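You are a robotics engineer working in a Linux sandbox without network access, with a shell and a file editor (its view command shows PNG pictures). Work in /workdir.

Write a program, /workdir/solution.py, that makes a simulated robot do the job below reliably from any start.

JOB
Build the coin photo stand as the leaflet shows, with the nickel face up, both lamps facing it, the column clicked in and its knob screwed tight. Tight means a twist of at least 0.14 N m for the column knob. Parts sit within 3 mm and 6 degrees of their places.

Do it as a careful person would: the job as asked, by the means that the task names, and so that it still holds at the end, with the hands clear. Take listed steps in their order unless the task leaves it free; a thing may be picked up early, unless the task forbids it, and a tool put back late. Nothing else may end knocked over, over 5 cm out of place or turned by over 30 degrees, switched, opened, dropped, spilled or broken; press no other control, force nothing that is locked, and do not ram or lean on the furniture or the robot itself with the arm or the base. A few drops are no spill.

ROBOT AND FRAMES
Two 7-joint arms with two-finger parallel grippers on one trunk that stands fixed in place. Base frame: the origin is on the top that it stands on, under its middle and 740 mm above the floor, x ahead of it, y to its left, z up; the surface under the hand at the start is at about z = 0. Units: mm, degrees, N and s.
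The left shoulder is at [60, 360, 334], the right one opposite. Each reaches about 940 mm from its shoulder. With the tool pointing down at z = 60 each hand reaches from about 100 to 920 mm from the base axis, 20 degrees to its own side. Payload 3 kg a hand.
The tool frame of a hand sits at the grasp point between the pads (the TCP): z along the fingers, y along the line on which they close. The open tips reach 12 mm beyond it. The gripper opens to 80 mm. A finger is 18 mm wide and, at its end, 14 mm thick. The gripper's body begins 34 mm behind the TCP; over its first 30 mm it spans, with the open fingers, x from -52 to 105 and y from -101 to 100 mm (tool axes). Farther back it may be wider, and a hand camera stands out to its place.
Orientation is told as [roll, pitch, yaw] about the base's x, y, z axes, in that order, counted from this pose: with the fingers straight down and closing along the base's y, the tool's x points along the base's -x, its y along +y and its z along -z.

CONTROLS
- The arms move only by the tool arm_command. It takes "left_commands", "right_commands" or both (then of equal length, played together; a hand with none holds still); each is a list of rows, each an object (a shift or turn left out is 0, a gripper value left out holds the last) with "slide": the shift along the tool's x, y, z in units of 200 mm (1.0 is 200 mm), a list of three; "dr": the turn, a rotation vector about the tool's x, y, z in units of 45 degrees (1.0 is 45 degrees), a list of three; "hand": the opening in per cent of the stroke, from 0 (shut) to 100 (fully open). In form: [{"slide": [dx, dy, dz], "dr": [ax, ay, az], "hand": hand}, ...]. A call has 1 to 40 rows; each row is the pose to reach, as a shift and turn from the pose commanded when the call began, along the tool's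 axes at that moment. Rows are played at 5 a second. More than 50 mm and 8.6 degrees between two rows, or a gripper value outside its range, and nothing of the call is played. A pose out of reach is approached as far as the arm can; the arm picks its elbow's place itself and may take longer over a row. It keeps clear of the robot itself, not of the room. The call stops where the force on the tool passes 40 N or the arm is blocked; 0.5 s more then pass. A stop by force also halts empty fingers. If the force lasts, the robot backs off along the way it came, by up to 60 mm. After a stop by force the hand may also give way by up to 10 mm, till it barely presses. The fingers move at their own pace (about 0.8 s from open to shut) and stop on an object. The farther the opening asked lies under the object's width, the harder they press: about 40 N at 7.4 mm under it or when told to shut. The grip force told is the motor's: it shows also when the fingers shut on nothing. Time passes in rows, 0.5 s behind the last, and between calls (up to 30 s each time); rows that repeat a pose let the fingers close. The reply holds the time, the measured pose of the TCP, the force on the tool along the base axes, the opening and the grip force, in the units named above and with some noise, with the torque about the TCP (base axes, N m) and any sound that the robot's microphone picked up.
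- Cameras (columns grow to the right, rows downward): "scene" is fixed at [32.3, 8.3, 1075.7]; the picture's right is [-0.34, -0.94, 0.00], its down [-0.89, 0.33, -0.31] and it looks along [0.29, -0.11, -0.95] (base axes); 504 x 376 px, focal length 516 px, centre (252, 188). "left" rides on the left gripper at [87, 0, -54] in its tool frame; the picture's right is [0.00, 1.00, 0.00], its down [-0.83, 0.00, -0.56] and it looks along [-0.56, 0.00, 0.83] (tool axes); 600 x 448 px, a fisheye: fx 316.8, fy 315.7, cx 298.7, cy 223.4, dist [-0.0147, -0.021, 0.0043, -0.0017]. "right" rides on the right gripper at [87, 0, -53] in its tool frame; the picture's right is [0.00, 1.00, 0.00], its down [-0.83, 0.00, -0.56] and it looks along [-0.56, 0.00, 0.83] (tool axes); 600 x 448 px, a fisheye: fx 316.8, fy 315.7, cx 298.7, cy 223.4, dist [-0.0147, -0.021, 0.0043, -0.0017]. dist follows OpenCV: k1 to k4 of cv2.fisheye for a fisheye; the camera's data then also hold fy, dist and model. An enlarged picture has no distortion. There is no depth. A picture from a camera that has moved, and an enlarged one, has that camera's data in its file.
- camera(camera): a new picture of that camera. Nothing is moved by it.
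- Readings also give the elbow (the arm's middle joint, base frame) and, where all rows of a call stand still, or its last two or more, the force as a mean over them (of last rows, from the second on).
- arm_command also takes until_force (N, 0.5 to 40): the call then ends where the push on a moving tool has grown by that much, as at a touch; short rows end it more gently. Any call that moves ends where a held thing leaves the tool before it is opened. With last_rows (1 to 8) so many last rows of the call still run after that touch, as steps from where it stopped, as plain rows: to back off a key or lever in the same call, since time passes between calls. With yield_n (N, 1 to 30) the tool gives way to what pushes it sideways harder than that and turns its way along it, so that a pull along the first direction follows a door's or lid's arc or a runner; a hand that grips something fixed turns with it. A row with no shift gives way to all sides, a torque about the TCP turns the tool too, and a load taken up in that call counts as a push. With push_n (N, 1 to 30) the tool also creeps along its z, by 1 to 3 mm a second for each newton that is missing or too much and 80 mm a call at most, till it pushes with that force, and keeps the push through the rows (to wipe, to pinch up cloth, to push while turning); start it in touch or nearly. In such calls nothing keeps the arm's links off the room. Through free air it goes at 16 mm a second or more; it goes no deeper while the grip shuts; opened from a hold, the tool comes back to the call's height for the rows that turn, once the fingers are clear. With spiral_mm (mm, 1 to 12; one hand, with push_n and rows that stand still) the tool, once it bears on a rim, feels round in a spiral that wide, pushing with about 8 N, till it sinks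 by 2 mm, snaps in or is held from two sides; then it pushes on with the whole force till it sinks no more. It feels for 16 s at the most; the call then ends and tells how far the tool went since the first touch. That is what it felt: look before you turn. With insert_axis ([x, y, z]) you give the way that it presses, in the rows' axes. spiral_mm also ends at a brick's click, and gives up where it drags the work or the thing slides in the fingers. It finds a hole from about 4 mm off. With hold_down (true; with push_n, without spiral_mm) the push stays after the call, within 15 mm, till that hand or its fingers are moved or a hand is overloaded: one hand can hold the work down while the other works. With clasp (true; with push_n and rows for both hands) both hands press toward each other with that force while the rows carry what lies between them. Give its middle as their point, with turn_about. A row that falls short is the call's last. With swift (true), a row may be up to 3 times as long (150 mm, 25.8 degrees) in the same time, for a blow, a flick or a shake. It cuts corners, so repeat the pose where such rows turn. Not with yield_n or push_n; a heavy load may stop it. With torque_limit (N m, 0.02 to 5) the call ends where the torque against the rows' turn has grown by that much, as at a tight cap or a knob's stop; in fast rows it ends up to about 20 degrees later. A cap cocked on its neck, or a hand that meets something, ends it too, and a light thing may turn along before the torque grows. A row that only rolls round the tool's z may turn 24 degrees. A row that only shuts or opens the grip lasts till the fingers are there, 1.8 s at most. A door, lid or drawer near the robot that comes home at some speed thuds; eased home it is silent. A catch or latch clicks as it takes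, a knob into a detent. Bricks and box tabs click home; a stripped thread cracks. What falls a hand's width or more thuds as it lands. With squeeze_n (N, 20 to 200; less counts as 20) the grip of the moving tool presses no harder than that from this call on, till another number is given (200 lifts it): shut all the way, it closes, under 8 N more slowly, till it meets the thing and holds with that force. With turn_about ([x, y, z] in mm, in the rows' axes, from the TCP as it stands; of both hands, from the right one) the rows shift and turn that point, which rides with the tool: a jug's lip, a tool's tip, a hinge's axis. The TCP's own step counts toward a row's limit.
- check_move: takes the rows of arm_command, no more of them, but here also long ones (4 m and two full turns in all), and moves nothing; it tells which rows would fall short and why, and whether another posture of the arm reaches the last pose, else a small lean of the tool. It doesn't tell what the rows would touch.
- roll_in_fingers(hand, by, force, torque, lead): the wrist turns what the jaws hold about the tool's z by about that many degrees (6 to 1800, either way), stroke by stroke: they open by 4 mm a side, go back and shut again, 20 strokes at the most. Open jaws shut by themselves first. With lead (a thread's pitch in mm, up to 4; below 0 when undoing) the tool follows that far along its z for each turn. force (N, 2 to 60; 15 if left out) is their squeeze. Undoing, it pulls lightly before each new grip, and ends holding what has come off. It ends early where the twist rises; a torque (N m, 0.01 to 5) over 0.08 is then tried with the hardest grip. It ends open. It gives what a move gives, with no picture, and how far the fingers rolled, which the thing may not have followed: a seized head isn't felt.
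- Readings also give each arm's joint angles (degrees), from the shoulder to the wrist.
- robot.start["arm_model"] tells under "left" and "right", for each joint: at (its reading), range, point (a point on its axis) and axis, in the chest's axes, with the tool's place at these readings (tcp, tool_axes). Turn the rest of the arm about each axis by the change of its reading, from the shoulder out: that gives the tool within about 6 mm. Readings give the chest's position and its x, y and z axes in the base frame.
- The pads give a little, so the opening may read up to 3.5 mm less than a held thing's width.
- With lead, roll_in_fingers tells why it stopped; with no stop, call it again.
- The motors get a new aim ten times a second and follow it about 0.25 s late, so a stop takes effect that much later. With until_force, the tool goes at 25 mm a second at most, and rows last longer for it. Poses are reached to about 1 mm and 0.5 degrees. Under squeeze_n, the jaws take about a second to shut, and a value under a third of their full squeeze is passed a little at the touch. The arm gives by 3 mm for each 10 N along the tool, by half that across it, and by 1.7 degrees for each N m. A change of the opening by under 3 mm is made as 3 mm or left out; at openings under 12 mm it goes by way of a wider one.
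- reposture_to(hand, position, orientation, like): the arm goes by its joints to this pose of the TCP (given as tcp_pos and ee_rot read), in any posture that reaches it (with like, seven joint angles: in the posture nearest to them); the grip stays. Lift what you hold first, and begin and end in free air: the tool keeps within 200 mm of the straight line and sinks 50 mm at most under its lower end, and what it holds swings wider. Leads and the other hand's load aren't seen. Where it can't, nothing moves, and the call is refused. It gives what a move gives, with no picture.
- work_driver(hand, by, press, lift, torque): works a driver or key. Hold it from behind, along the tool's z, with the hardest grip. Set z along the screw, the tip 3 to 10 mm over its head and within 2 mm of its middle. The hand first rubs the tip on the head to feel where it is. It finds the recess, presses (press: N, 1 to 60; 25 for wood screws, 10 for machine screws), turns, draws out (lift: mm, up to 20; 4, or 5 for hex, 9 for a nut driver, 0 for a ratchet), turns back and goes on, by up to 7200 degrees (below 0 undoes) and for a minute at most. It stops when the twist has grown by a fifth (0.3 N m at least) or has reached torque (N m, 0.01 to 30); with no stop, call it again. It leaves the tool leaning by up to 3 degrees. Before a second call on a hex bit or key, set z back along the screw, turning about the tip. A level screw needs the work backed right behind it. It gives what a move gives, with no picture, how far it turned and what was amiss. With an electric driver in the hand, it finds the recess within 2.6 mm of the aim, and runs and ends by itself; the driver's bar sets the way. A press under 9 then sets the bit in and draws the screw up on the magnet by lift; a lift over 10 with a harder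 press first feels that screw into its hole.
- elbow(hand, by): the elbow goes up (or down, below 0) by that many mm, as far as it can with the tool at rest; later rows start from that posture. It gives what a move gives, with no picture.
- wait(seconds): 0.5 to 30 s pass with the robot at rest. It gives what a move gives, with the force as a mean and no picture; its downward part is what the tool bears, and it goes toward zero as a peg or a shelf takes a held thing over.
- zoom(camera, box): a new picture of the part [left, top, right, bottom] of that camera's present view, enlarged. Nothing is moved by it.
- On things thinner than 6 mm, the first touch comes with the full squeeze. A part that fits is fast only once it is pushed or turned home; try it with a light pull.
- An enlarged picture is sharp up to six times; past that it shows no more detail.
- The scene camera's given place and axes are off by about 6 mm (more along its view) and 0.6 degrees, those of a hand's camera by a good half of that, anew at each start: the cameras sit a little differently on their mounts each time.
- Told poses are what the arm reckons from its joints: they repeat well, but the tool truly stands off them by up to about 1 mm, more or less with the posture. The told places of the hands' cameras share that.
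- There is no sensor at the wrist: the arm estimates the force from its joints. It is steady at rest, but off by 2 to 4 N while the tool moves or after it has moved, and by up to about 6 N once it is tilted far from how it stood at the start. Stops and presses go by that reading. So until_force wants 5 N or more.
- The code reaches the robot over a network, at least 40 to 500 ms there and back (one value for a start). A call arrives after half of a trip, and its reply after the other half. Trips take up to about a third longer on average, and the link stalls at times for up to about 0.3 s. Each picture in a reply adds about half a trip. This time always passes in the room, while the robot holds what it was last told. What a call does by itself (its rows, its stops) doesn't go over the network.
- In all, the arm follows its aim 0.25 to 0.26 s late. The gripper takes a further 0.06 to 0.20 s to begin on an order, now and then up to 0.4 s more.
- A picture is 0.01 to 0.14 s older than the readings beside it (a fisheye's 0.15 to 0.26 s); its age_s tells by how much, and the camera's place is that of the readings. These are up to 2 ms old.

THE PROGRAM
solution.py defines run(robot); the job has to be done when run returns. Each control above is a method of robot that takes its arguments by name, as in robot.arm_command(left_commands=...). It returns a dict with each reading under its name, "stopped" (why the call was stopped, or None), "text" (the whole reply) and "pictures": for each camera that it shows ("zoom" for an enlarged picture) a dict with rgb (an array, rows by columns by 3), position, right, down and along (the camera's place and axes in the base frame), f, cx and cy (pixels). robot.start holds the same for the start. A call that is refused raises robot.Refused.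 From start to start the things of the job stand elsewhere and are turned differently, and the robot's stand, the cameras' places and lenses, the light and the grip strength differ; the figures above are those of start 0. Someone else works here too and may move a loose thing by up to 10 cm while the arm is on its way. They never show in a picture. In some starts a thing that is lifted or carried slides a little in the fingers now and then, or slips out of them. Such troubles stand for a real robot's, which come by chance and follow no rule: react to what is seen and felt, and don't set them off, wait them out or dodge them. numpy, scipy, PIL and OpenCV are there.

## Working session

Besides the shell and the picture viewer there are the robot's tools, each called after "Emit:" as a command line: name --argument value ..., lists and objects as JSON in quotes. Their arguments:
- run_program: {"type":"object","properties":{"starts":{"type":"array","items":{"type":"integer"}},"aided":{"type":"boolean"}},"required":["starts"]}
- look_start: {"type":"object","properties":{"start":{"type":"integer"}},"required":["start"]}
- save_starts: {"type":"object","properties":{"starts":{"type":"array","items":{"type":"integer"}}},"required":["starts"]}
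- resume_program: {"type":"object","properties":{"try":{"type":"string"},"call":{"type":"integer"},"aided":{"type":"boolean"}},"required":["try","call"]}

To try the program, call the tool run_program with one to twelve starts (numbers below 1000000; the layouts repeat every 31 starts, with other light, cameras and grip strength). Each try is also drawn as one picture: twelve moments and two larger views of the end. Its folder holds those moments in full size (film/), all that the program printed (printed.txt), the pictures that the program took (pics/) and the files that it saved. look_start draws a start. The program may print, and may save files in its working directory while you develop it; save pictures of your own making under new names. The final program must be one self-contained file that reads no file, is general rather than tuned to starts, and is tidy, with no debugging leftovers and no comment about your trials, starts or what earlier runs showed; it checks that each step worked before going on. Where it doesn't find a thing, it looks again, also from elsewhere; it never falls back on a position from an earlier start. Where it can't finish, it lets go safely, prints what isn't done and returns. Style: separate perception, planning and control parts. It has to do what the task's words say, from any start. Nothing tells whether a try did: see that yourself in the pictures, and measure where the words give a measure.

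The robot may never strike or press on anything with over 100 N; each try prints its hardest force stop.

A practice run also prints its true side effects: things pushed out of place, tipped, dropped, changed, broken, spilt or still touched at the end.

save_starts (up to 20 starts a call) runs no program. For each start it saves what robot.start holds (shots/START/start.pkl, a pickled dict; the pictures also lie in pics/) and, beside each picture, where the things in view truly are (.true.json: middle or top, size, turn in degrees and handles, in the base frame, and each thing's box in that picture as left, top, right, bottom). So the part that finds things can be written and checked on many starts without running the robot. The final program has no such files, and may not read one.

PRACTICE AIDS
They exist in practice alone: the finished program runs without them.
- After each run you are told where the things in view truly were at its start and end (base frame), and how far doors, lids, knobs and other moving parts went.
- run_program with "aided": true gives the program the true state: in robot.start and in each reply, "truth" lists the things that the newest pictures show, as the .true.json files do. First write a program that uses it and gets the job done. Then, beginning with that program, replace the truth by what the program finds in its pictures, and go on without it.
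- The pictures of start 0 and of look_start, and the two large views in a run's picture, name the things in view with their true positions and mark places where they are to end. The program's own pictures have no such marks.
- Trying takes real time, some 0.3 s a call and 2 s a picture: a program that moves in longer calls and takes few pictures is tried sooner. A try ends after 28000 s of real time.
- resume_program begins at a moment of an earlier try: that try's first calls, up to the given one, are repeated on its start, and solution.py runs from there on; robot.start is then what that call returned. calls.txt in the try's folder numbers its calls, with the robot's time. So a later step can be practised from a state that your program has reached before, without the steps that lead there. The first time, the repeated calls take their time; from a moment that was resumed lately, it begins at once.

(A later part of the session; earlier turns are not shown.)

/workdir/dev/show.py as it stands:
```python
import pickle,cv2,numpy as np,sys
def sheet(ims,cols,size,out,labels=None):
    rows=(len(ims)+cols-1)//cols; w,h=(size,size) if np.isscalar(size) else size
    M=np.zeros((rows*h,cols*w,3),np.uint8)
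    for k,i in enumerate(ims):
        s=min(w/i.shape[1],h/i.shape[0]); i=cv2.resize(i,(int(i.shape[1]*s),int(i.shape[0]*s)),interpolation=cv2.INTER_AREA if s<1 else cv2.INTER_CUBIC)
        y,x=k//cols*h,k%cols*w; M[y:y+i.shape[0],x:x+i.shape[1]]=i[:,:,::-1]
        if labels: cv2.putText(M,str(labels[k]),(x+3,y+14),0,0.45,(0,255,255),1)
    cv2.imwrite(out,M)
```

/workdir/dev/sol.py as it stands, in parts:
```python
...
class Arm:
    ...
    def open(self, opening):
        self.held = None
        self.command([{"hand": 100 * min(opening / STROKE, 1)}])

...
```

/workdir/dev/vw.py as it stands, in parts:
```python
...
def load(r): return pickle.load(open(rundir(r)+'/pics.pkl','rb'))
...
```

```bash
cd /workdir && cat src/i_task.py
```

```text
# ======================================================================================
# Control: looking round
# ======================================================================================

CLEAR_HEIGHT = 330.0
# Places of the left tool (x, y, yaw, pitch) from which its camera overlooks the table.
SURVEYS = (((393, 430, 0, 20), (484, 300, 0, 33), (350, 170, 0, 17), (452, 30, 0, 28)),
           ((330, 400, -40, 5), (520, 380, -60, 15), (480, 150, -120, 10), (300, 60, -60, 10)))
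SEARCH_ORDER = (BASE, LEAFLET, STAGE_BOARD, CAMERA_BOARD, ARM, SPACER, STAGE, COLUMN, CAMERA, TUBE, CAPSULE,
                KNOB, LAMP)


def note(*words):
    pass


def detail(thing):
    return thing.centre, thing.shape.radius + 8


class Scout:
    """Moves the hands' cameras about and keeps the model of the world up to date."""

    def __init__(self, robot):
        self.world = World()
        self.arms = {side: Arm(robot, side, self.world) for side in SIDES}
        self.arm = self.arms["left"]

    def use(self, side):
        """Makes one arm the working arm; the other gets out of its way."""
        for arm in self.arms.values():
            if arm.side != side:
                arm.park()
        self.arm = self.arms[side]
        return self.arm

    def survey(self, stations):
        """Views of the whole table from above."""
        views = []
        for side in sorted(SIDES, key=lambda side: side != self.arm.side):
            if self.arm.held and side != self.arm.side:
                continue
            arm, sign = self.use(side), SIDES[side]
            for x, y, yaw, pitch in stations:
                tool = shift(x, sign * y, 318) @ turn(Z, sign * yaw) @ turn(Y, pitch) @ DOWN
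                posture = best_posture(side, tool, [], self.world.obstacles(side), arm.posture)[0]
                if posture is not None:
                    arm.travel(tool, posture)
                    views += arm.look()
        return views

    def view(self, thing, earlier, details=1):
        """Views of a thing from a good place that differs from the earlier ones."""
        arm = self.arm
        for tool, posture in plan_look(self.world, arm.side, arm.posture, thing, earlier):
            with suppress(NoWay):
                arm.travel(tool, posture)
                return arm.look(*[detail(thing)] * details)
        return []

    def missing(self):
        return [kind for kind in SEARCH_ORDER if self.world.count(kind) < max(1, STEPS.count(kind))]

    def search(self, views, hints=()):
        """Looks in some views for all things whose place isn't known."""
        world = self.world
        for kind in self.missing():
            wanted = max(1, STEPS.count(kind)) - world.count(kind)
            for score, thing in find(kind, views, world.things, wanted, hints):
                note("found", kind.name, score, thing.centre, thing.pose[:3, 2])
                world.add(thing)

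    def explore(self):
        """Finds all things, and how the cameras sit on their mounts."""
        world = self.world
        for arm in self.arms.values():
            arm.go(raised(arm.tool, max(0, CLEAR_HEIGHT - arm.tool[2, 3])))
        views = []
        for stations in SURVEYS:
            views += self.survey(stations)
            if not world.count(BASE):
                world.things = [thing for _, thing in find(BASE, views, [])]
                for base in world.things:
                    calibrate(base, views, (8, 5, 3, 2, 1.2, 0.8))
            self.search(views)
            if not self.missing():
                break
        if not world.count(BASE) or not world.count(LEAFLET):
            raise Setback("the stand's base or the leaflet can't be found")
        world.wall, world.unexplored = find_wall(views), [LOW_LAYER] * bool(self.missing())
        base = world.the(BASE)
        for side in sorted(SIDES, key=lambda side: side != self.arm.side):
            self.use(side)
            close = []
            for _ in range(3):
                close += self.view(base, close)
            views += close
        calibrate(base, views, (2, 1.2, 0.8, 0.5, 0.35), world.blockers(base))
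        self.search(views)
        world.unexplored = []
        for part in world.loose_parts():
            part.views = best_views(part.kind, part.centre, views, 6)
            measure(part, part.views, world.blockers(part))
            if part.kind is LAMP:
                turn_lamp_right(part, views, world.blockers(part))

    def check_others(self, views, *ignore):
        """Raises if a view shows that a thing near the hand has been moved."""
        for thing in self.world.loose_parts():
            if thing not in ignore and has_left(thing, views[:1], self.world.blockers(thing)):
                raise Misplaced(thing)

    def find_again(self, last_seen=None):
        """Looks for what is missing: first round where it was last seen, then all over the table."""
        world, views = self.world, []
        world.unexplored = [LOW_LAYER]
        hints = [last_seen.centre] if last_seen else []
        for stations in (None, *SURVEYS)[not last_seen:]:
            if stations:
                views += self.survey(stations)
            for _ in range(0 if stations else 3):
                views += self.view(Thing(SURROUNDINGS, pose(last_seen.centre * (1, 1, 0))), views, 0)
            world.things = [thing for thing in world.things if thing is self.arm.held or thing.seat is not None
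                            or not thing.kind.seats or not has_left(thing, views, world.blockers(thing))]
            self.search(views, hints)
            if not self.missing():
                break
        world.unexplored = []


# ======================================================================================
# Control: the job
# ======================================================================================

HOVER = 9.0
SEATED = 1.5
GENTLE = 14.0
KNOB_TORQUE, KNOB_LEAD = 0.22, 1.0


class Builder(Scout):
    """Carries out the leaflet's steps."""

    def build(self):
        """Returns the steps that are not done."""
        self.explore()
        for index, kind in enumerate(STEPS):
            if not self.fit(kind, STEPS[:index + 1].count(kind)):
                return STEPS[index:]
        return ()

    def fit(self, kind, count):
        """Brings parts of a kind to their seats till so many are there; returns whether it did."""
        world, lost = self.world, None
        world.failures = []
        for attempt in range(12):
            note("==", kind.name, attempt)
            try:
                if attempt:
                    self.withdraw()
                self.grasp = None
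                if lost or world.count(kind) < count or not world.count(BASE):
                    last_seen, lost = lost, None
                    self.find_again(last_seen)
                parts = [part for part in world.loose_parts() if part.kind is kind]
                if parts and world.count(BASE):
                    self.deliver(self.fetch(parts[attempt // 3 % len(parts)], max(0.3, 0.48 - 0.05 * attempt)))
            except Misplaced as error:
                note("SETBACK", error)
                lost = error.thing
                world.forget(lost)
            except Setback as error:
                note("SETBACK", error)
                if self.grasp:
                    world.failures.append((self.grasp, np.inf if isinstance(error, NoWay) else 4))
            if sum(thing.kind is kind and thing.seat is not None for thing in world.things) >= count:
                return True
        return False

    def withdraw(self):
        """Puts back what the hand holds and lifts the hand off the work."""
        arm = self.arm
        if arm.held:
            arm.move(raised(arm.tool, 20), SLOW)
            self.deliver(self.way_back)
        if arm.opening < 8:
            arm.open(30)
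        if arm.tool[2, 3] < 220:
            arm.move(pose(40 * way_out(arm.tool)) @ arm.tool, SLOW)

    def plan(self, part, sides):
        unroll(part)
        transfer = plan_transfer(self.world, part, sides)
        if transfer is None:
            raise Setback(f"there is no way to grasp the {part.kind.name}")
        return transfer

    def inspect(self, part, views, needed):
        """Refines a part's pose with new views, if they show that it is still there."""
        blockers = self.world.blockers(part)
        trial = part.at(part.pose)
        support = measure(trial, views, blockers)
        note("inspect", support, trial.centre - part.centre)
        if support < needed or length(trial.centre - part.centre) > 8:
            raise Misplaced(part)
        self.check_others(views, part)
        if length(trial.centre - part.centre) > 3:
            part.pose, part.views = trial.pose, []
        part.views = views + part.views[:4]
        measure(part, part.views, blockers)

    def fetch(self, part, needed):
        """Takes a part up; returns the transfer that is planned for it."""
        world, seen = self.world, []
        arm = self.use(self.plan(part, {side: 1.5 * (side != self.arm.side) for side in SIDES}).pick.side)
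        for index in range(2):
            views = self.view(part, seen) if index == 0 or laid_flat(part) is None else []
            if views:
                self.inspect(part, views, needed)
                seen += views
        if part.kind is LAMP:
            turn_lamp_right(part, part.views, world.blockers(part))
        transfer = self.plan(part, {side: 5 * (side != arm.side) for side in SIDES})
        pick, arm = transfer.pick, self.use(transfer.pick.side)
        note("plan", arm.side, transfer.cost, "tilts", angle_between(pick.tool[:3, 2], -Z), angle_between(transfer.place.tool[:3, 2], -Z), "seat" if transfer.seat is not None else transfer.goal[:3, 3])
        part.pose = pick.tool @ transfer.hold
        self.grasp = pick
        arm.open(pick.opening)
        arm.travel(pose(APPROACH * way_out(pick.tool)) @ pick.tool, pick.posture)
        self.inspect(part, arm.look(detail(part)), needed)
        tool = part.pose @ inverse(transfer.hold)
        arm.go(pose((APPROACH - 5) * way_out(tool)) @ tool, SLOW)
        if not arm.move(tool, SLOW, until_force=10):
            raise Setback("the fingers met something")
        self.way_back = Transfer(pick, pick, transfer.grip, part.pose, None, 0)
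        try:
            arm.take(part, transfer.grip.width)
        except Setback:
            arm.open(pick.opening + 10)
            raise
        part.views = []
        arm.go(raised(arm.commanded, 30), SLOW)
        arm.go(raised(arm.commanded, 30))
        return transfer

    def check_hold(self):
        """Measures how the part sits in the fingers; returns the views."""
        arm, part = self.arm, self.arm.held
        views = arm.look((part.pose[:3, 3], length(part.shape.high[:2]) + 14), detail(part))
        before = arm.hold
        support = measure_held(part, arm.tool, views, self.world.blockers(part))
        arm.hold = inverse(arm.tool) @ part.pose
        note("held", support, pose_to_twist(arm.hold @ inverse(before)))
        return views

    def aim(self, transfer):
        """Measures the held part and its seat in the same views; returns the part's goal."""
        world, part, views = self.world, self.arm.held, self.check_hold()
        if transfer.seat is None:
            return transfer.goal
        base = world.the(BASE)
        trial = base.at(base.pose)
        support = measure_base(trial, views, world.blockers(base))
        note("base", support, pose_to_twist(inverse(base.pose) @ trial.pose))
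        if support < 0.35:
            raise Misplaced(base)
        world.move_base(trial.pose)
        seat = world.seat_pose(transfer.seat)
        if part.kind is CAMERA:
            guide = world.the(ARM)
            support = fit_pose(guide, views, (2, 1.2, 0.7, 0.45), guide.pose, (1.5, 1.5, 0.3, 0.3, 0.3, 2), world.blockers(guide))
            note("guide", support, pose_to_twist(inverse(world.seat_pose(guide.seat)) @ guide.pose))
            seat[:2, 3] = (guide.pose @ inverse(guide.seat) @ transfer.seat)[:2, 3]
        return min((seat @ twin for twin in part.kind.twins), key=lambda goal: np.abs(goal - transfer.goal)[:3, :3].sum())

    def lower(self, goal, entry):
        """Lowers the held part onto or into its goal till it meets something."""
        arm, part = self.arm, self.arm.held
        arm.go(raised(goal, entry + 5) @ inverse(arm.hold), SLOW)
        miss = (goal[:3, 3] - part.pose[:3, 3]) * (1, 1, 0)
        note("miss", miss)
        line = pose(miss * (np.abs(miss) > 0.6)) @ goal @ inverse(arm.hold)
        if arm.move(raised(line, max(entry - 12, -5)), CREEP, until_force=9) and entry > 7:
            arm.move(raised(line, -5), 4, until_force=11)
        note("down", pose_to_twist(inverse(goal) @ part.pose))

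    def insert(self, transfer):
        """Brings the held part home; returns its goal, or None if it doesn't go in."""
        arm, part, kind = self.arm, self.arm.held, self.arm.held.kind

        def gap():
            return part.pose[2, 3] - goal[2, 3] - kind.thread

        goal = self.aim(transfer)
        arm.go(raised(goal, kind.entry + HOVER) @ inverse(arm.hold), SLOW)
        goal, arm.heard, stalls = self.aim(transfer), "", 0
        self.lower(goal, kind.entry)
        while gap() > SEATED and stalls < 2:
            before = gap()
            if stalls and before > max(SEATED + 1, kind.entry - kind.thread - 4):
                arm.press(GENTLE, 8, spiral_mm=3)
            else:
                arm.press(kind.push if stalls else GENTLE, 8 + int(before / 3))
            self.check_hold()
            stalls = 0 if gap() < before - 1.5 else stalls + 1
            note("gap", pose_to_twist(inverse(goal) @ part.pose))
        if kind is COLUMN and gap() < 6:
            for _ in range(3):
                if "snap" not in arm.heard:
                    arm.press(kind.push, 8)
            return goal if "snap" in arm.heard else None
        return goal if gap() < SEATED + 1 else None

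    def tighten(self):
        """Screws the knob down; returns whether it got tight."""
        for _ in range(6):
            self.arm.screw(KNOB_TORQUE, KNOB_LEAD)
            if self.arm.stopped:
                return "torque asked for" in self.arm.text
        return False

    def deliver(self, transfer):
        """Carries the held part to its seat or to a place to set it down, and lets it go there."""
        arm, part, self.grasp = self.arm, self.arm.held, transfer.place
        entry = part.kind.entry if transfer.seat is not None else 0
        like = posture_near(arm.side, raised(transfer.place.tool, entry + 28), transfer.place.posture)
        arm.travel(raised(transfer.goal, entry + 28) @ inverse(arm.hold), like)
        if transfer.seat is None:
            goal = self.aim(transfer)
            self.lower(goal, 0)
        else:
            for _ in range(3):
                goal = self.insert(transfer)
                if goal is not None:
                    break
                arm.go(raised(arm.tool, transfer.goal[2, 3] + entry + 22 - part.pose[2, 3]), SLOW)
            else:
                raise Setback(f"the {part.kind.name} doesn't go in")
        tight = part.kind is not KNOB or transfer.seat is None or self.tighten()
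        arm.open(transfer.place.opening)
        part.pose = goal
        arm.go(pose(25 * way_out(arm.tool)) @ arm.tool, SLOW)
        arm.go(pose(30 * way_out(arm.tool)) @ arm.commanded)
        if transfer.seat is not None:
            if not (tight and is_seated(part, arm.look(detail(part)), self.world.blockers(part))):
                raise Misplaced(part)
            part.seat = transfer.seat


def run(robot):
    builder, undone = Builder(robot), STEPS
    try:
        undone = builder.build()
    except Setback as error:
        print(f"Stopped: {error}.")
    with suppress(Setback):
        if undone:
            builder.withdraw()
        builder.arm.park()
    print("Not fitted: " + ", ".join(kind.name for kind in undone) if undone else "The stand is built.")
```

```bash
cd /workdir && cat src/d_detect.py src/e_track.py
```

```text
# ======================================================================================
# Perception: finding things
# ======================================================================================

FOUND = 0.42
WORK_AREA = (np.arange(100.0, 700.0, 4), np.arange(-680.0, 640.0, 4))


def resting(kind, rotation, place, floor):
    """The pose of a thing that rests on a floor, with its centre over a place."""
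    centre = transform(rotation, kind.shape.centre)
    lowest = transform(rotation, kind.shape.vertices)[:, 2].min()
    return shift(place[0] - centre[0], place[1] - centre[1], floor - lowest) @ rotation


def thin_out(count, limit):
    return np.linspace(0, count - 1, min(count, limit)).astype(int)


def headings_of(directions):
    return np.rint(np.arctan2(directions[..., 1], directions[..., 0]) * HEADINGS / np.pi).astype(int) % HEADINGS


def colour_seeds(kind, views, known, limit):
    """Places where the views agree on a patch of a thing's colours that no known thing explains."""
    colours = list({solid.colours[0] for solid in kind.shape.solids if solid.colours} - {WOOD})
    heights = ([z for z in (8.0, 20, 34, 48, 72) if z < 2 * kind.shape.radius] if kind.seats
               else [transform(kind.rests[0], kind.shape.centre)[2]])
    grid = np.stack(np.meshgrid(*WORK_AREA, heights, indexing="ij"), -1)
    explained = [ROBOT_FEET, *(thing for thing in known if thing.kind.seats or thing.kind is LEAFLET)]
    total = 0
    for view in views:
        clear = view.clear[..., 0] & ~ndimage.binary_dilation(view.covered(explained)[..., 0], iterations=3)
        patches = np.sqrt(view.colours[..., colours].sum(2))
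        edges = view.edge_map(4).max(2) if kind.seats else clear
        layers = np.dstack([patches * clear, edges * clear, clear])
        total = total + view.sample(layers, view.project(grid), slice(None))
    patches, edges = (total[..., layer] / (total[..., 2] + 0.5) for layer in (0, 1))
    patches = patches ** 3 * edges
    for thing in known:
        near = patches > 0.02
        patches[near] *= thing.distance(grid[near]) > (5 if thing.kind is BASE else -1)
    blur = np.sort(kind.shape.high - kind.shape.low)[1] / 9
    best = ndimage.gaussian_filter(patches, (blur, blur, 0)).max(2)
    peaks = (best == ndimage.maximum_filter(best, int(2 * blur) + 1)) & (best > 0.05 * best.max())
    return grid[:, :, 0][peaks][np.argsort(-best[peaks])[:limit]]


def match(thing, view, offsets, tolerance, blockers, limit):
    """How well a thing, moved by each offset, meets a view's edges and colours; and its share in view."""
    eye, centre = view.pose[:3, 3], thing.centre
    shifts = (view.project(centre + offsets) - view.project(centre))[:, None]
    points, tangents = thing.shape.edges(transform(inverse(thing.pose), eye))
    some = thin_out(len(points), limit)
    points, tangents = transform(thing.pose, points[some]), tangents[some] @ thing.pose[:3, :3].T
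    seen = view.visible(points, blockers)
    if seen.sum() < 8:
        return np.zeros(len(offsets)), 0.0
    points, tangents = points[seen], tangents[seen]
    pixels = view.project(points)
    headings = headings_of(view.project(points + tangents) - pixels)
    reach = 2 ** round(np.log2(max(2, tolerance * view.focal[0] / length(centre - eye))))
    score = view.sample(view.edge_map(reach), pixels + shifts, headings).mean(1)
    if thing.kind.paint is not None:
        skin, paint = thing.kind.paint
        some = thin_out(len(skin), 2 * limit)
        skin, paint = transform(thing.pose, skin[some]), paint[some]
        shown = view.visible(skin, (thing, *blockers))
        inside = view.sample(view.colours, view.project(skin[shown]) + shifts, slice(None))
        inside = (inside * paint[shown]).sum((1, 2)) / (shown.sum() + 1e-6)
        across = 1.6 * tolerance * unit(cross(points - eye, tangents))
        halo = np.concatenate([points + across, points - across])
        halo = halo[~thing.hides(2 * halo - eye, eye, 0)]
        outside = view.sample(view.colours, view.project(halo) + shifts, thing.shape.solids[0].colours[0])
        score = score * (0.15 + inside) * (1 - outside.sum(1) / (len(halo) + 1))
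    return score, seen.mean()


def rate(thing, views, blockers, offsets=np.zeros((1, 3)), tolerance=2.5, limit=200):
    scores, shares = zip(*(match(thing, view, offsets, tolerance, blockers, limit) for view in views))
    return np.square(shares) @ np.array(scores) / (np.square(shares).sum() + 0.1)


def best_views(kind, place, views, count):
    """The wide views that show the most of a thing's surroundings, from nearest."""
    around = place * (1, 1, 0) + 0.6 * kind.shape.radius * np.array([X, -X, Y, -Y, Z, 0 * Z])
    worth = {view: view.visible(around).mean() ** 2 / length(view.pose[:3, 3] - place)
             for view in views if view.distortion is not None}
    return [view for view in sorted(worth, key=worth.get, reverse=True)[:count] if worth[view]]


def slide(things, views, tolerance, steps):
    """Each thing with its score, shifted over the table to where it fits best."""
    offsets = tolerance * np.array([(x, y, 0) for x in range(-steps, steps + 1)
                                    for y in range(-steps, steps + 1)])
    scores = [rate(thing, views, (), offsets, tolerance, 50) for thing in things]
    return [(score.max(), thing.at(pose(offsets[score.argmax()]) @ thing.pose))
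            for score, thing in zip(scores, things)]


def trials(kind, rest, seed, tolerance, floor):
    """A thing at a seed in all the headings that can be told apart."""
    upright = abs(rest[2, 2]) > 0.999
    reach = length(((kind.shape.vertices - kind.shape.centre) @ rest[:3, :3].T)[:, :2]).max()
    span = 360 / kind.symmetry if upright else 180 if kind.reversible and kind.symmetry > 1 else 360
    headings = [0] if upright and kind.round else spread(0, span, 150 * tolerance / reach)
    return [Thing(kind, resting(kind, turn(Z, heading) @ rest, seed, floor)) for heading in headings]


def ranked(scored):
    return sorted(scored, key=lambda entry: -entry[0])


def search(kind, views, known, seeds, rests, count=1):
    """The things of a kind near these seeds that fit the views best, each with its score."""
    tolerance = np.clip(kind.shape.radius / 14, 3, 12)
    if kind is BASE:
        known = [other for other in known if other.seat is None]
    blockers = [other for other in known if other.shape.high[2] > 30]
    guesses, fitted, chosen = [], [], []
    for seed in seeds:
        near = best_views(kind, seed, views, 3)
        on_base = any(other.kind is BASE and other.distance(seed * (1, 1, 0) + 12 * Z) < 0 for other in known)
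        floor = 0 if not kind.seats else BASE.shape.solids[0].z1 if on_base else BOARD_TOP / 2
        for rest in rests if near else ():
            guesses += ranked(slide(trials(kind, rest, seed, tolerance, floor), near, tolerance, 8))[:3]
    for _, thing in ranked(guesses)[:8 * count]:
        near = best_views(kind, thing.centre, views, 5)
        if not near:
            continue
        if tolerance > 5:
            turned = [thing.at(about(thing.centre, turn(Z, by)) @ thing.pose) for by in range(-8, 9, 2)]
            thing = ranked(slide(turned, near, 4, round(tolerance / 2)))[0][1]
        lean, rise = (8, 4) if kind.seats else (0.1, 0.3)
        fit_pose(thing, near, (3, 1.8, 1), thing.pose, (20, 20, rise, lean, lean, 20), blockers)
        thing.views = near
        if not overlaps(thing, known):
            fitted.append((rate(thing, near, blockers)[0], thing))
    for score, thing in ranked(fitted):
        if len(chosen) < count and not overlaps(thing, [other for _, other in chosen]):
            chosen.append((score, thing))
    return chosen


def find(kind, views, known, count=1, hints=()):
    """The things of a kind that the views show, each with its score; fewer if some don't show."""
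    if kind is COLUMN:
        seeds = [(thing.pose @ COLUMN_HOLDER)[:3, 3] for thing in known if thing.kind is CAMERA_BOARD]
        seeds += [hint + 45 * (x * X + y * Y) for hint in hints for x in range(-2, 3) for y in range(-2, 3)]
    elif kind is LEAFLET:       # its colour also fills the space behind it
        seeds = [seed - nearer * X for seed in colour_seeds(kind, views, known, 3) for nearer in (130, 50, 210)]
    else:
        seeds = [*hints, *colour_seeds(kind, views, known, 14)]
    usual = 8 if kind.round else 2 + count
    found = []
    for some, rests in ((seeds[:usual], kind.rests), (seeds[usual:], kind.rests), (seeds, kind.rare_rests)):
        if len(found) < count:
            others = [*known, *(thing for _, thing in found)]
            found += [(score, thing) for score, thing in search(kind, views, others, some, rests, count)
                      if score > FOUND]
    return ranked(found)[:count]


def overlaps(thing, others):
    """Whether a good part of a thing lies inside others, or the other way round."""
    def buried(one, other):
        return np.mean(other.distance(transform(one.pose, one.shape.skin[0])) < 0) > 0.25
    return any(buried(thing, other) and other.kind.seats or other.distance(thing.centre) < -1.5
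               or other.kind.seats and buried(other, thing) for other in others)


def find_wall(views):
    """Where the wall on the right meets the table."""
    line = np.stack(np.meshgrid(np.arange(180.0, 740, 8), np.arange(NEAREST_WALL + 20, -900, -3), [0]), -1)[:, :, 0]
    shown = count = 0
    for view in views:
        pixels = view.project(line)
        seen = view.sample(view.clear, pixels, 0)
        shown += (seen * view.sample(view.edge_map(4), pixels, headings_of(view.project(line + X) - pixels))).sum(1)
        count += seen.sum(1)
    score = shown / (count + 10)
    return line[score.argmax(), 0, 1] + 10 if score.max() > 0.55 else NEAREST_WALL


# ======================================================================================
# Perception: measuring things from near
# ======================================================================================

SUPPORTED = 0.3


def same_poses(thing):
    """The poses that all describe a thing as it lies."""
    ends = [thing.pose]
    if thing.kind.reversible:
        ends.append(thing.pose @ about(thing.shape.centre, turn(Y, 180)))
    return [end @ twin for end in ends for twin in thing.kind.twins]


def laid_flat(thing):
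    """The pose in which a thing would rest flat on the table or on a board, if it is near one."""
    kind = thing.kind
    lean, place, rest = min(((angle_between(place[2, :3], rest[2, :3]), place, rest)
                             for place in same_poses(thing) for rest in kind.rests + kind.rare_rests),
                            key=lambda option: option[0])
    rotation = align(place[:3, :3] @ rest[2, :3], Z) @ pose(rotation=place[:3, :3])
    flat = min((resting(kind, rotation, thing.centre, floor) for floor in (0, BOARD_TOP)),
               key=lambda flat: abs(transform(flat, kind.shape.centre)[2] - thing.centre[2]))
    near = lean < 9 and abs(transform(flat, kind.shape.centre)[2] - thing.centre[2]) < 5
    return flat @ inverse(place) @ thing.pose if near else None


def unroll(thing):
    """Turns a round thing about its axis till its x lies level."""
    if thing.kind.round and abs(thing.pose[2, 2]) < 0.999:
        thing.pose = thing.pose @ turn(Z, np.degrees(np.arctan2(-thing.pose[2, 0], thing.pose[2, 1] + 1e-9)))


def measure(thing, views, blockers):
    """Refines a loose thing's pose; returns the share of its edges that the views support."""
    free = thing.at(thing.pose)
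    tried = [(fit_pose(free, views, (1.8, 1, 0.6), thing.pose, (3, 3, 2, 4, 4, 8), blockers), free)]
    for flat in (laid_flat(thing), laid_flat(free)):
        if flat is not None:
            level = thing.at(flat)
            support = fit_pose(level, views, (3, 1.8, 1, 0.6), flat, (20, 20, 0.2, 0.05, 0.05, 20), blockers)
            tried.append((support + 0.05, level))
    support, best = ranked(tried)[0]
    thing.pose = best.pose
    return support


def turn_lamp_right(lamp, views, blockers):
    """Turns a lamp's model so that its bright panel is where the views show it."""
    face = np.array([(x, 8.6, z) for x in spread(-12, 12, 6) for z in spread(30, 64, 6)])
    evidence = 0.0
    for side, place in ((1, lamp.pose), (-1, lamp.pose @ turn(Z, 180))):
        points = transform(place, face)
        for view in views:
            seen = view.visible(points, blockers)
            facing = unit(view.pose[:3, 3] - points.mean(0)) @ place[:3, 1]
            if view.distortion is not None and facing > 0.15 and seen.any():
                colours = view.sample(view.colours, view.project(points[seen]), slice(None)).mean(0)
                evidence += side * facing * seen.mean() * (1 - 2 * colours[[BLACK, FELT, PLUM]].sum())
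    if evidence < 0:
        lamp.pose = lamp.pose @ turn(Z, 180)


def measure_held(part, tool, views, blockers):
    """Refines the pose of a part in the fingers, where it may have slid; returns its support."""
    axes, expected, tried = tool[:3, :3], part.pose, []
    for slid, tipped in ((0, 0), (4, 0), (9, 0), (15, 0), (2, 8), (2, -8), (3, 18), (3, -18)):
        trial = part.at(pose(-slid * way_out(tool)) @ about(tool[:3, 3], turn(axes[:, 1], tipped)) @ expected)
        support = fit_pose(trial, views, (2, 1.2, 0.7, 0.45), trial.pose, (2, 1, 2, 0.7, 3, 0.7), blockers, axes)
        tried.append((support - 0.04 * bool(tried), trial.pose))
    support, part.pose = ranked(tried)[0]
    return support


def measure_base(base, views, blockers):
    """Refines the pose of the base, which stands flat on the table; returns its support."""
    level = pose(base.pose[:3, 3] * (1, 1, 0), (align(base.pose[:3, 2], Z) @ base.pose)[:3, :3])
    return fit_pose(base, views, (3, 1.8, 1, 0.5), level, (4, 4, 0.3, 0.08, 0.08, 3), blockers)


def is_seated(part, views, blockers):
    """Whether the views show a part where it should be, all the way down and upright."""
    tried = []
    for height in (0, part.kind.entry / 2, part.kind.entry):
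        trial = part.at(shift(z=height) @ part.pose)
        support = fit_pose(trial, views, (3, 1.8, 1, 0.5), trial.pose, (0.4, 0.4, 4, 1, 1, 2), blockers)
        tried.append((support - 0.04 * bool(tried), trial))
    support, seen = ranked(tried)[0]
    note("seated", support, pose_to_twist(inverse(part.pose) @ seen.pose))
    if part.kind is LAMP:
        turn_lamp_right(seen, views, blockers)
    off, turned = seen.centre - part.centre, length(rotation_vector(inverse(part.pose) @ seen.pose))
    return support > SUPPORTED and length(off[:2]) < 3 and -5 < off[2] < 3 and turned < 6


def has_left(thing, views, blockers):
    """Whether the views that show a thing's place well agree that it isn't there."""
    scores = [match(thing, view, np.zeros((1, 3)), 3, blockers, 200) for view in views
              if length(view.pose[:3, 3] - thing.centre) < 450]
    scores = [score[0] for score, share in scores if share > 0.7]
    return bool(scores) and max(scores) < 0.16
```

```bash
cd /workdir && cat src/c_view.py; cat dev/tail.py dev/pl.py dev/vw.py dev/ev.sh dev/lg.sh dev/probe1.py
```

```text
# ======================================================================================
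# Perception: pictures and edges
# ======================================================================================

# For each colour, against the table's wood: mean and spread of log(R/G), log(B/G), log brightness.
PALETTE = np.array([
    [(0.00, 0.01, -0.10), (0.06, 0.09, 0.40)], [(-0.42, 0.20, -0.70), (0.06, 0.06, 0.35)],
    [(-0.14, 0.20, -1.10), (0.09, 0.13, 0.38)], [(-0.20, 0.36, -0.05), (0.04, 0.05, 0.22)],
    [(-0.17, 0.25, 0.35), (0.06, 0.07, 0.25)], [(0.58, 0.18, -0.35), (0.20, 0.12, 0.45)],
    [(0.24, 0.35, -0.80), (0.12, 0.07, 0.30)], [(-0.45, 0.62, -0.50), (0.16, 0.15, 0.45)]], np.float32)
HEADINGS = 8


class View:
    """A picture from a hand camera, with the means to project into it and measure its edges."""

    def __init__(self, picture, mount_error, hand_bodies=()):
        self.rgb, self.mount_error = picture["rgb"], mount_error
        axes = np.array([picture["right"], picture["down"], picture["along"]]).T
        self.told = pose(picture["position"], Rotation.from_matrix(axes).as_matrix())
        self.focal = np.array([picture["f"], picture.get("fy", picture["f"])])
        self.middle = np.array([picture["cx"], picture["cy"]]) - 0.5
        self.distortion = picture.get("dist")
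        self.size = np.array(self.rgb.shape[1::-1])
        self.pyramid = [cv2.GaussianBlur(np.log(self.rgb.astype(np.float32) + 14), (0, 0), 0.6)]
        for _ in range(4):
            self.pyramid.append(cv2.pyrDown(self.pyramid[-1]))
        self.edge_maps = {}
        rows, columns = np.indices(self.rgb.shape[:2])
        self.clear = ~self.covered(hand_bodies)
        self.clear[:3] = self.clear[-3:] = self.clear[:, :3] = self.clear[:, -3:] = False
        if self.distortion is not None:
            self.clear[np.hypot(columns - self.middle[0], rows - self.middle[1]) > 0.97 * self.focal[0]] = False

    @property
    def pose(self):
        return self.told @ self.mount_error

    def covered(self, bodies):
        """The pixels that show any of these bodies."""
        mask = np.zeros((*self.rgb.shape[:2], 1), np.uint8)
        for body in bodies:
            for solid in body.shape.solids:
                pixels = self.project(transform(body.pose, solid.rims()))
                cv2.fillConvexPoly(mask, cv2.convexHull(np.clip(pixels, -9e3, 9e3).astype(np.int32)), 1)
        return mask > 0

    @cached_property
    def colours(self):
        """For each pixel, how likely each colour is."""
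        logs = np.log(cv2.GaussianBlur(self.rgb.astype(np.float32), (0, 0), 0.7) + 8)
        red, green, blue = np.moveaxis(logs, 2, 0)
        features = np.stack([red - green, blue - green, logs.mean(2)], 2)
        wooden = (abs(red - green - 0.3) < 0.19) & (abs(green - blue - 0.55) < 0.25) & (green > 4)
        features -= np.median(features[wooden], 0) if wooden.any() else 0
        misses = (((features[:, :, None] - PALETTE[:, 0]) / PALETTE[:, 1]) ** 2).sum(3)
        odds = (1 + misses / 8) ** -6 / np.sqrt(PALETTE[:, 1].prod(1))
        return odds / odds.sum(2, keepdims=True)

    def edge_map(self, reach):
        """For each pixel and heading, how well an edge shows within `reach` pixels."""
        if reach not in self.edge_maps:
            image = cv2.GaussianBlur(self.pyramid[0], (0, 0), 0.3 + reach / 5)
            dx, dy = (cv2.Sobel(image, -1, *order, scale=(1 + reach / 4) / 8) for order in ((1, 0), (0, 1)))
            angles = np.arange(HEADINGS, dtype=np.float32) * np.pi / HEADINGS
            slopes = np.stack([((np.cos(a) * dy - np.sin(a) * dx) ** 2).sum(2) for a in angles], 2)
            strongest = slopes.max(2, keepdims=True)
            shown = (slopes / (strongest + 1e-9)) ** 3 * strongest / (strongest + 0.07 ** 2)
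            shown = cv2.dilate(shown, cv2.getStructuringElement(cv2.MORPH_ELLIPSE, (reach | 1,) * 2))
            self.edge_maps[reach] = cv2.GaussianBlur(shown, (0, 0), reach / 3)
        return self.edge_maps[reach]

    def sample(self, layers, pixels, layer):
        columns, rows = (np.minimum(np.maximum(pixels[..., axis] + 0.5, 0), self.size[axis] - 1).astype(int)
                         for axis in (0, 1))
        return layers[rows, columns, layer]

    def project(self, points):
        camera = self.pose
        local = (points - camera[:3, 3]) @ camera[:3, :3]
        radius = np.hypot(local[..., 0], local[..., 1]) + 1e-9
        angle = np.arctan2(radius, local[..., 2])
        if self.distortion is None:
            stretch = np.tan(np.minimum(angle, 1.5))
        else:
            square, (k1, k2, k3, k4) = np.minimum(angle, 1.2) ** 2, self.distortion
            stretch = angle * (1 + square * (k1 + square * (k2 + square * (k3 + square * k4))))
        return self.middle + self.focal * local[..., :2] * (stretch / radius)[..., None]

    def visible(self, points, blockers=()):
        """Which points are in the picture and hidden neither by the hand nor by the blockers."""
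        seen, eye = self.sample(self.clear, self.project(points), 0), self.pose[:3, 3]
        ways = unit(points - eye)
        for body in blockers:
            to_body = body.centre - eye
            near = seen & ((ways @ to_body) ** 2 > to_body @ to_body - body.shape.radius ** 2)
            if near.any():
                seen[near] = ~body.hides(points[near], eye)
        return seen

    def edge_points(self, body, blockers=()):
        """A body's visible edge points and their directions, in the body's own frame."""
        points, tangents = body.shape.edges(transform(inverse(body.pose), self.pose[:3, 3]))
        seen = self.visible(transform(body.pose, points), blockers)
        return points[seen], tangents[seen]

    def find_edges(self, points, tangents, width):
        """Looks across each expected edge for a real one within about `width` mm.

        Returns the direction of the search, the distance found along it, how well an edge
        shows there (0 to 1) and the size of a pixel in mm.
        """
        across = unit(cross(points - self.pose[:3, 3], tangents))
        pixels = self.project(points)
        along = unit(self.project(points + 0.1 * tangents) - pixels)
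        normal = along[:, ::-1] * (1, -1)
        scale = np.sum((self.project(points + 0.1 * across) - pixels) * normal, axis=1) / 0.1
        normal, scale = normal * np.sign(scale)[:, None], np.abs(scale) + 1e-6
        width_px = max(width * np.median(scale), 0.8)
        step = max(0.8, width_px / 4)
        level = min(int(np.log2(step / 0.8)), len(self.pyramid) - 1)
        steps = np.arange(-int(2.5 * width_px / step) - 2, int(2.5 * width_px / step) + 3) * step
        profile = 0
        for slide in np.arange(-2, 3) * 1.3 * step:
            grid = (pixels + slide * along)[:, None] + steps[:, None] * normal[:, None]
            profile = profile + cv2.remap(self.pyramid[level], (grid / 2 ** level).astype(np.float32),
                                          None, cv2.INTER_LINEAR, borderMode=cv2.BORDER_REPLICATE)
        slope = length(profile[:, 2:] - profile[:, :-2]) / 5
        before, peak, after = slope[:, :-2], slope[:, 1:-1], slope[:, 2:]
        is_peak = (peak > before) & (peak >= after)
        bend = np.where(is_peak, before - 2 * peak + after, -1)
        where = steps[2:-2] + is_peak * step * (before - after) / (2 * bend)
        weights = is_peak * peak ** 2 / (peak ** 2 + 0.12 ** 2) * np.exp(-(where / width_px) ** 2 / 2)
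        offsets = (weights ** 2 * where).sum(1) / ((weights ** 2).sum(1) + 1e-9) / scale
        return across, offsets, weights.max(1), 1 / scale


def edge_equations(view, body, edges, width, frame):
    """The normal equations for the twist, in `frame`, that brings a body onto a view's edges."""
    points, tangents = transform(body.pose, edges[0]), edges[1] @ body.pose[:3, :3].T
    if len(points) == 0:
        return np.zeros((0, 6)), np.zeros(0), np.zeros(0), np.zeros(0)
    across, offsets, strength, pixel = view.find_edges(points, tangents, width)
    across = across @ frame[:3, :3]
    lever = np.radians(cross(transform(inverse(frame), points), across))
    weights = strength / (0.3 ** 2 + (0.6 * pixel) ** 2 + (0.5 * width) ** 2) / 4
    return np.hstack([across, lever]), offsets, weights, strength


def fit_pose(body, views, widths, prior, spreads, blockers=(), axes=np.eye(3)):
    """Moves a body till its edges meet those in the views; returns the share that they support.

    `prior` is the expected pose and `spreads` how far it may be off, along and about `axes`.
    """
    stiffness = np.diag(1 / np.square(spreads))
    if body.kind.round:
        stiffness[3:, 3:] += 100 * np.outer(prior[:3, 2] @ axes, prior[:3, 2] @ axes)
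    strengths = [np.zeros(0)]
    for width in widths:
        edges = [view.edge_points(body, blockers) for view in views]
        for _ in range(3):
            frame = pose(body.centre, axes)
            back = pose_to_twist(inverse(frame) @ prior @ inverse(body.pose) @ frame)
            matrix, vector, strengths = stiffness.copy(), stiffness @ back, [np.zeros(0)]
            for view, seen in zip(views, edges):
                rows, offsets, weights, strength = edge_equations(view, body, seen, width, frame)
                matrix += rows.T @ (rows * weights[:, None])
                vector += rows.T @ (offsets * weights)
                strengths.append(strength)
            twist = np.linalg.solve(matrix, vector)
            body.pose = frame @ twist_to_pose(twist) @ inverse(frame) @ body.pose
            if np.abs(twist).max() < 0.04 * width:
                break
    strengths = np.concatenate(strengths)
    return strengths.sum() / (len(strengths) + 10)


def calibrate(base, views, widths, blockers=()):
    """Finds how the cameras sit on their mounts, and the base's pose, from views of the base."""
    errors = list({id(view.mount_error): view.mount_error for view in views}.values())
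    spreads = np.concatenate([(50, 50, 0.3, 0.05, 0.05, 20), *[(3, 3, 6, 0.4, 0.4, 0.4)] * len(errors)])
    stiffness = 1 / np.square(spreads)
    for width in np.repeat(widths, 2):
        frame = pose(base.centre)
        level = pose(base.pose[:3, 3] * (1, 1, 0), (align(base.pose[:3, 2], Z) @ base.pose)[:3, :3])
        back = [pose_to_twist(inverse(frame) @ level @ inverse(base.pose) @ frame)]
        back += [-pose_to_twist(error) for error in errors]
        matrix, vector = np.diag(stiffness), stiffness * np.concatenate(back)
        for view in views:
            edges = view.edge_points(base, blockers)
            rows, offsets, weights, _ = edge_equations(view, base, edges, width, frame)
            own = -edge_equations(view, base, edges, width, view.pose)[0]
            rows = np.hstack([rows, *(own * (error is view.mount_error) for error in errors)])
            matrix += rows.T @ (rows * weights[:, None])
            vector += rows.T @ (offsets * weights)
        first, *others = np.linalg.solve(matrix, vector).reshape(-1, 6)
        base.pose = frame @ twist_to_pose(first) @ inverse(frame) @ base.pose
        for error, twist in zip(errors, others):
            error[:] = error @ twist_to_pose(twist)


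# ---------------- development hooks ----------------
import time as _time, pickle as _pickle, traceback as _tb, os as _os, re as _re
np.set_printoptions(suppress=True, precision=2, linewidth=220)
_log = open("log.txt", "w")
def note(*words):
    print("   #", *[round(float(w), 2) if isinstance(w, (float, np.floating)) else w for w in words], file=_log, flush=True)
class _Spy:
    def __init__(s, robot): s.r = robot; s.start = robot.start; s.Refused = robot.Refused; s.n = 0; s.pics = []; s.last = robot.start
    def __getattr__(s, name):
        def call(**k):
            s.n += 1
            try: r = getattr(s.r, name)(**k)
            except s.r.Refused as e:
                print(s.n, name, "REFUSED", e, {a: np.round(b).tolist() for a, b in k.items() if a in ("position", "orientation", "like", "box")}, file=_log, flush=True); raise
            if name in ("camera", "zoom"):
                p = list(r["pictures"].values())[0]; h = k["camera"]
                q = {**p, "rgb": cv2.imencode(".png", p["rgb"])[1]}
                s.pics.append((s.n, h, name, q, {x: s.last[h + "_" + x] for x in ("tcp_pos", "ee_rot", "gripper_width")},
                               [(t.kind.name, t.pose.copy(), t.seat is not None) for t in _B[0].world.things], _B[0].arms[h].mount_error.copy(), r.get("truth")))
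                if name == "camera": print(s.n, "camera", file=_log)
                return r
            if name == "check_move":
                print(s.n, "   # check", r["text"][:300], file=_log); return r
            s.last = r
            h = k.get("hand") or ("left" if "left_commands" in k else "right" if "right_commands" in k else None)
            if h:
                o = {a: (len(b) if a.endswith("commands") else np.round(b, 2).tolist()) for a, b in k.items() if a not in ("hand", "position", "orientation", "like", "insert_axis")}
                o = " ".join("%s=%s" % (a[-8:], b) for a, b in o.items())
                extra = " ".join(l for l in r["text"].split("\n") if not _re.match(r"(left.joints|right.joints|left_|right_|time|chest|head pan|It is shown|truth|stopped in row.*changed by as much)", l))[:600]
                dq = "dq%.0f" % np.abs(np.array(k["like"]) - r[h + "_joint angles"]).max() if "like" in k else ""
                print(s.n, "t%.0f" % r["time"], name[:4], h[0], o, np.array(r[h + "_tcp_pos"]), np.round(r[h + "_ee_rot"]), *(["q", str(np.round(r[h + "_joint angles"]).astype(int).tolist()).replace(" ", "")] if "like" in k or "steer" in [f.name for f in _tb.extract_stack()] else []), "w", r[h + "_gripper_width"], "g", r[h + "_grip_force"], "F", np.array(r[h + "_force"]), "M", np.array(r[h + "_torque"]), dq, "STOP" if r["stopped"] else "", extra, file=_log, flush=True)
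            return r
        return call
_B = []
_init = Scout.__init__
def _spy_init(self, robot): _B.append(self); _init(self, robot)
Builder.__init__ = _spy_init
_run = run
def run(robot):
    spy = _Spy(robot); t = _time.time()
    try: _run(spy)
    except Exception: _tb.print_exc(file=_log); print("CRASH", _tb.format_exc()[-120:])
    note("real time", _time.time() - t, "cpu", _time.process_time())
    _pickle.dump(spy.pics, open("pics.pkl", "wb"))
    _pickle.dump(([(t.kind.name, t.pose, t.seat) for t in _B[0].world.things], _B[0].world.wall, _B[0].world.postures), open("world.pkl", "wb"))
from common import *
K={k.name:k for k in NAMES.values()}
def plan_route(*a): return Router(*a).plan()
def world_of(s):
    w=World(); w.unexplored=[]; w.things=[Thing(K[n],p) for n,p in pickle.load(open(f'world{s}.pkl','rb'))]
    w.wall=min(-585,w.the(CAMERA_BOARD).centre[1]-355)
    for t in w.things:
        if t.kind.seats: unroll(t)
        f=laid_flat(t)
        if f is not None: t.pose=f
    return w
def dry(w,s):
    out=[]; T0=time.time(); q={h:PARKED for h in SIDES}
    for k in STEPS:
        part=next(t for t in w.things if t.kind is k and t.seat is None)
        for it in range(4):
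            t0=time.time(); tr=plan_transfer(w,part,EITHER); t1=time.time()-t0
            if tr is None: out.append(f'!!{k.name} NONE {part.centre.round()} {part.pose[:3,2].round(1)} {t1:.0f}s'); part.seat=[x for x in k.seats if not any(t.seat is x for t in w.things)][0]; part.pose=w.seat_pose(part.seat); break
            h=tr.pick.side; looks=plan_look(w,h,q[h],part); fl=''
            pre=posture_near(h,pose(30*way_out(tr.pick.tool))@tr.pick.tool,tr.pick.posture)
            if not looks: fl+='!!nolook'
            else:
                r=plan_route(h,q[h],looks[0][1],80,None,w.obstacles(h)); fl+='!!' if r is None else str(len(r)-1)
                r=plan_route(h,looks[0][1],pre,tr.pick.opening,None,w.obstacles(h)); fl+='!!' if r is None else str(len(r)-1)
            a=posture_near(h,raised(tr.pick.tool,60),tr.pick.posture); b=posture_near(h,raised(tr.place.tool,(k.entry if tr.seat is not None else 0)+25),tr.place.posture)
            r=plan_route(h,a,b,tr.grip.width,Body(k.shape,inverse(tr.pick.tool)@part.pose),w.obstacles(h,part)); fl+='!!' if r is None else str(len(r)-1)
            q={x:PARKED for x in SIDES}; q[h]=posture_near(h,raised(tr.place.tool,120),tr.place.posture)
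            if q[h] is None: q[h]=b
            out.append(f"{k.name.split()[-1][:4]}{'' if tr.seat is not None else '>'+str(tr.goal[:2,3].round())} {h[0]} c{tr.cost:.0f} t{angle_between(tr.pick.tool[:3,2],-Z):.0f}/{angle_between(tr.place.tool[:3,2],-Z):.0f} r{fl} {t1:.0f}+{time.time()-t0-t1:.0f}s")
            part.pose=tr.goal; part.seat=tr.seat
            if tr.seat is not None: break
    print(s,'%.0fs'%(time.time()-T0),' | '.join(out),flush=True)
if __name__=='__main__':
    for s in map(int,sys.argv[1:]): dry(world_of(s),s)
from common import *
K={k.name:k for k in NAMES.values()}
def rundir(r): return glob.glob(f'/workdir/runs/{r}*')[0] if '_' not in r else f'/workdir/runs/{r}'
def load(r): return pickle.load(open(rundir(r)+'/pics.pkl','rb'))
def toolof(d): return pose(d['tcp_pos'],Rotation.from_euler('xyz',d['ee_rot'],degrees=True).as_matrix())@DOWN
def view_of(e):
    n,h,name,q,d,things,E,truth=e; T=toolof(d)
    v=View({**q,'rgb':cv2.imdecode(q['rgb'],-1)},E,[Body(fingers(d['gripper_width']),T),Body(PALM,T)]); v.tool=T; v.n=n; v.hand=h
    return v,[Thing(K[k],p) for k,p,s in things]
if __name__=='__main__':
    P={e[0]:e for e in load(sys.argv[1])}; ims=[]; raw='raw' in sys.argv
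    for n in [int(a) for a in sys.argv[2:] if a.isdigit()]:
        v,th=view_of(P[n]); im=v.rgb.copy() if raw else draw(v,th,th)
        if im.shape[0]!=600: im=np.pad(im,((0,600-im.shape[0]),(0,0),(0,0)))
        cv2.putText(im,str(n),(5,20),0,.7,(255,255,0),2); ims.append(im)
    sheet(ims,min(3,len(ims)),(600,600) if len(ims)<4 else (500,500),'m.png')
def world_at_end(r):
    th,wall,post=pickle.load(open(rundir(r)+'/world.pkl','rb')); w=World(); w.unexplored=[]; w.wall=wall; w.postures=post
    for k,p,s in th:
        t=Thing(K[k],p); t.seat=None if s is None else min(t.kind.seats,key=lambda x:np.abs(x-s).sum()); w.things.append(t)
    return w
#!/bin/bash
# ev.sh RUN [from] : the events of a run
W=${W:-230} /workdir/dev/lg.sh $1 | grep -E "#|push_n|roll|STOP|REFUSED|heard|Error|File|queeze" | uniq | sed -e 's/head pan, tilt: [^]]*]//' -e 's/ M \[[^]]*\]//' | awk -v p="${2:-==}" '$0~p{f=1} f'
#!/bin/bash
# lg.sh RUN [from-pattern] : compact log without travel lines
d=$(ls -d /workdir/runs/$1* | head -1)
grep -v "camera$" $d/log.txt | grep -v " repo .* dq[0-9]*  *$" | sed -e 's/  */ /g' -e 's/\[ /[/g' -e 's/ \]/]/g' -e 's/commands=/n/' | cut -c1-${W:-330}

import pickle
def run(robot):
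    w=World(); arms={s:Arm(robot,s,w) for s in SIDES}; out=[]
    for a in arms.values(): a.go(raised(a.tool,70))
    for a in arms.values(): a.park()
    def chk(side,Ts):
        return robot.check_move(**{side+'_commands':arms[side].rows_for(Ts)})['text']
    for side,like in (('left',(380,-60,330)),('right',(420,-360,330))):
        a=arms[side]
        for yaw in range(-180,180,30):
            T0=pose(like)@turn(Z,yaw)@DOWN
            q=best_posture(side,T0,[],w.obstacles(side),READY)[0]
            if q is None: continue
            try: a.travel(T0,q)
            except Setback as e: print(side,yaw,e); continue
            for tilt in (0,20,-20,40,-40):
                R=turn(Z,yaw)@DOWN@turn(Y,tilt)
                for ang in ((90,70,50,30,10,-10,-30) if side=='left' else (70,35,0,-35)):
                    d=np.array([np.cos(np.radians(ang)),np.sin(np.radians(ang)),0]); c=np.array([60,-360,22.])
                    r0=240 if side=='left' else 380
                    try: t=chk(side,[pose(c+r0*d+150*Z)@R,pose(c+r0*d)@R,pose(c+60*d)@R])
                    except robot.Refused as e: t='REFUSED '+str(e)
                    out.append((side,yaw,tilt,ang,r0,t,a.posture))
        a.park()
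    pickle.dump(out,open('probe.pkl','wb'))
```

```bash
cd /workdir/dev && cat common.py && python3 - <<'E'
import pickle,re,numpy as np
o=pickle.load(open('../runs/019_start8/probe.pkl','rb'))
print(len(o))
for e in o[:4]: print(e[:6])
from collections import Counter
print(Counter(re.sub(r'[-\d.]+','#',e[5])[:200] for e in o).most_common(12))
E
```

```text
import sys,pickle,json,glob,time,os
sys.path.insert(0,'/workdir/dev')
from sol import *
import sol
from show import sheet
np.set_printoptions(suppress=True,precision=2,linewidth=200)
NAMES={'photo stand base':BASE,'coin stage':STAGE,'nickel capsule':CAPSULE,'diffuser tube':TUBE,'plug-in lamp':LAMP,'height spacer':SPACER,'camera arm':ARM,'macro camera':CAMERA,'square column':COLUMN,'column knob':KNOB,'photo stand leaflet':LEAFLET,'stage parts board':STAGE_BOARD,'camera parts board':CAMERA_BOARD}
def truth_of(s):
    out={}
    for f in glob.glob(f'/workdir/shots/{s}/pics/*.true.json'):
        t=json.load(open(f)); t=t if isinstance(t,list) else t['things']
        for e in t:
            if e['name'] in NAMES: out[(e['name'],tuple(e['centre']))]=e
    return list(out.values())
def draw(view,bodies,blockers=(),col=(0,255,255),im=None,k=1):
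    im=cv2.resize(view.rgb,None,fx=k,fy=k,interpolation=cv2.INTER_CUBIC) if im is None else im
    for b in bodies:
        P,_=view.edge_points(b,[o for o in blockers if o is not b])
        for u,v in view.project(transform(b.pose,P)): cv2.circle(im,(int(((u+.5)*k-.5)*16),int(((v+.5)*k-.5)*16)),12,col,-1,cv2.LINE_AA,4)
    return im
def survey(s):
    D=pickle.load(open(f'/workdir/runs/008_start{s}/data.pkl','rb')); E={h:np.eye(4) for h in('left','right')}; V=[]
    for h,n,p,T,q in D:
        if n=='wide': v=View(p,E[h],[Body(fingers(80),T),Body(PALM,T)]); v.hand=h; V.append(v)
    return V,E
STARTS=(0,1,2,3,4,5,6,8,9,10,12,13)
660
('left', -180, 0, 90, 240, "left hand would fall short: row 1, 3 (row 1: the arm would meet the robot's body; short by 11.0 mm and 0.0 degrees; no clear posture reaches the last pose from here)")
('left', -180, 0, 70, 240, "left hand would fall short: row 3 (row 3: the arm would meet the robot's body; short by 142.0 mm and 0.0 degrees; no clear posture reaches the last pose from here)")
('left', -180, 0, 50, 240, "left hand would fall short: row 3 (row 3: the arm would meet the robot's body; short by 124.0 mm and 0.0 degrees; no clear posture reaches the last pose from here)")
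('left', -180, 0, 30, 240, "left hand would fall short: row 3 (row 3: the arm would meet the robot's body; short by 97.0 mm and 0.0 degrees; no clear posture reaches the last pose from here)")
[("left hand would fall short: row # (row #: the arm would meet the robot's body; short by # mm and # degrees; no clear posture reaches the last pose from here)", 224), ("right hand would fall short: row # (row #: the arm would meet the robot's body; short by # mm and # degrees; no clear posture reaches the last pose from here)", 165), ('left hand would fall short: row #, #, # (row #: the arm would meet the other arm; short by # mm and # degrees; no clear posture reaches the last pose from here)', 68), ('left hand would fall short: row #, #, # (row #: the arm is stretched; short by # mm and # degrees; no clear posture reaches the last pose from here)', 58), ('right hand would fall short: row # (row #: joint # at its end (# is at the shoulder); short by # mm and # degrees; no clear posture reaches the last pose from here)', 36), ("left hand would fall short: row #, #, # (row #: the arm would meet the robot's body; short by # mm and # degrees; no clear posture reaches the last pose from here)", 29), ("left hand would fall short: row #, # (row #: the arm would meet the robot's body; short by # mm and # degrees; no clear posture reaches the last pose from here)", 20), ('right hand would fall short: row # (row #: joint #, # at its end (# is at the shoulder); short by # mm and # degrees; no clear posture reaches the last pose from here)', 17), ("right hand would fall short: row #, #, # (row #: the arm would meet the robot's body; short by # mm and # degrees; no clear posture reaches the last pose from here)", 10), ('left hand would fall short: row # (row #: the arm would meet the other arm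; short by # mm and # degrees; no clear posture reaches the last pose from here)', 9), ('left hand would fall short: row #, # (row #: the arm would meet the other arm; short by # mm and # degrees; no clear posture reaches the last pose from here)', 9), ('right hand would fall short: row #, #, # (row #: joint #, # at its end (# is at the shoulder); short by # mm and # degrees; no clear posture reaches the last pose from here)', 6)]
```

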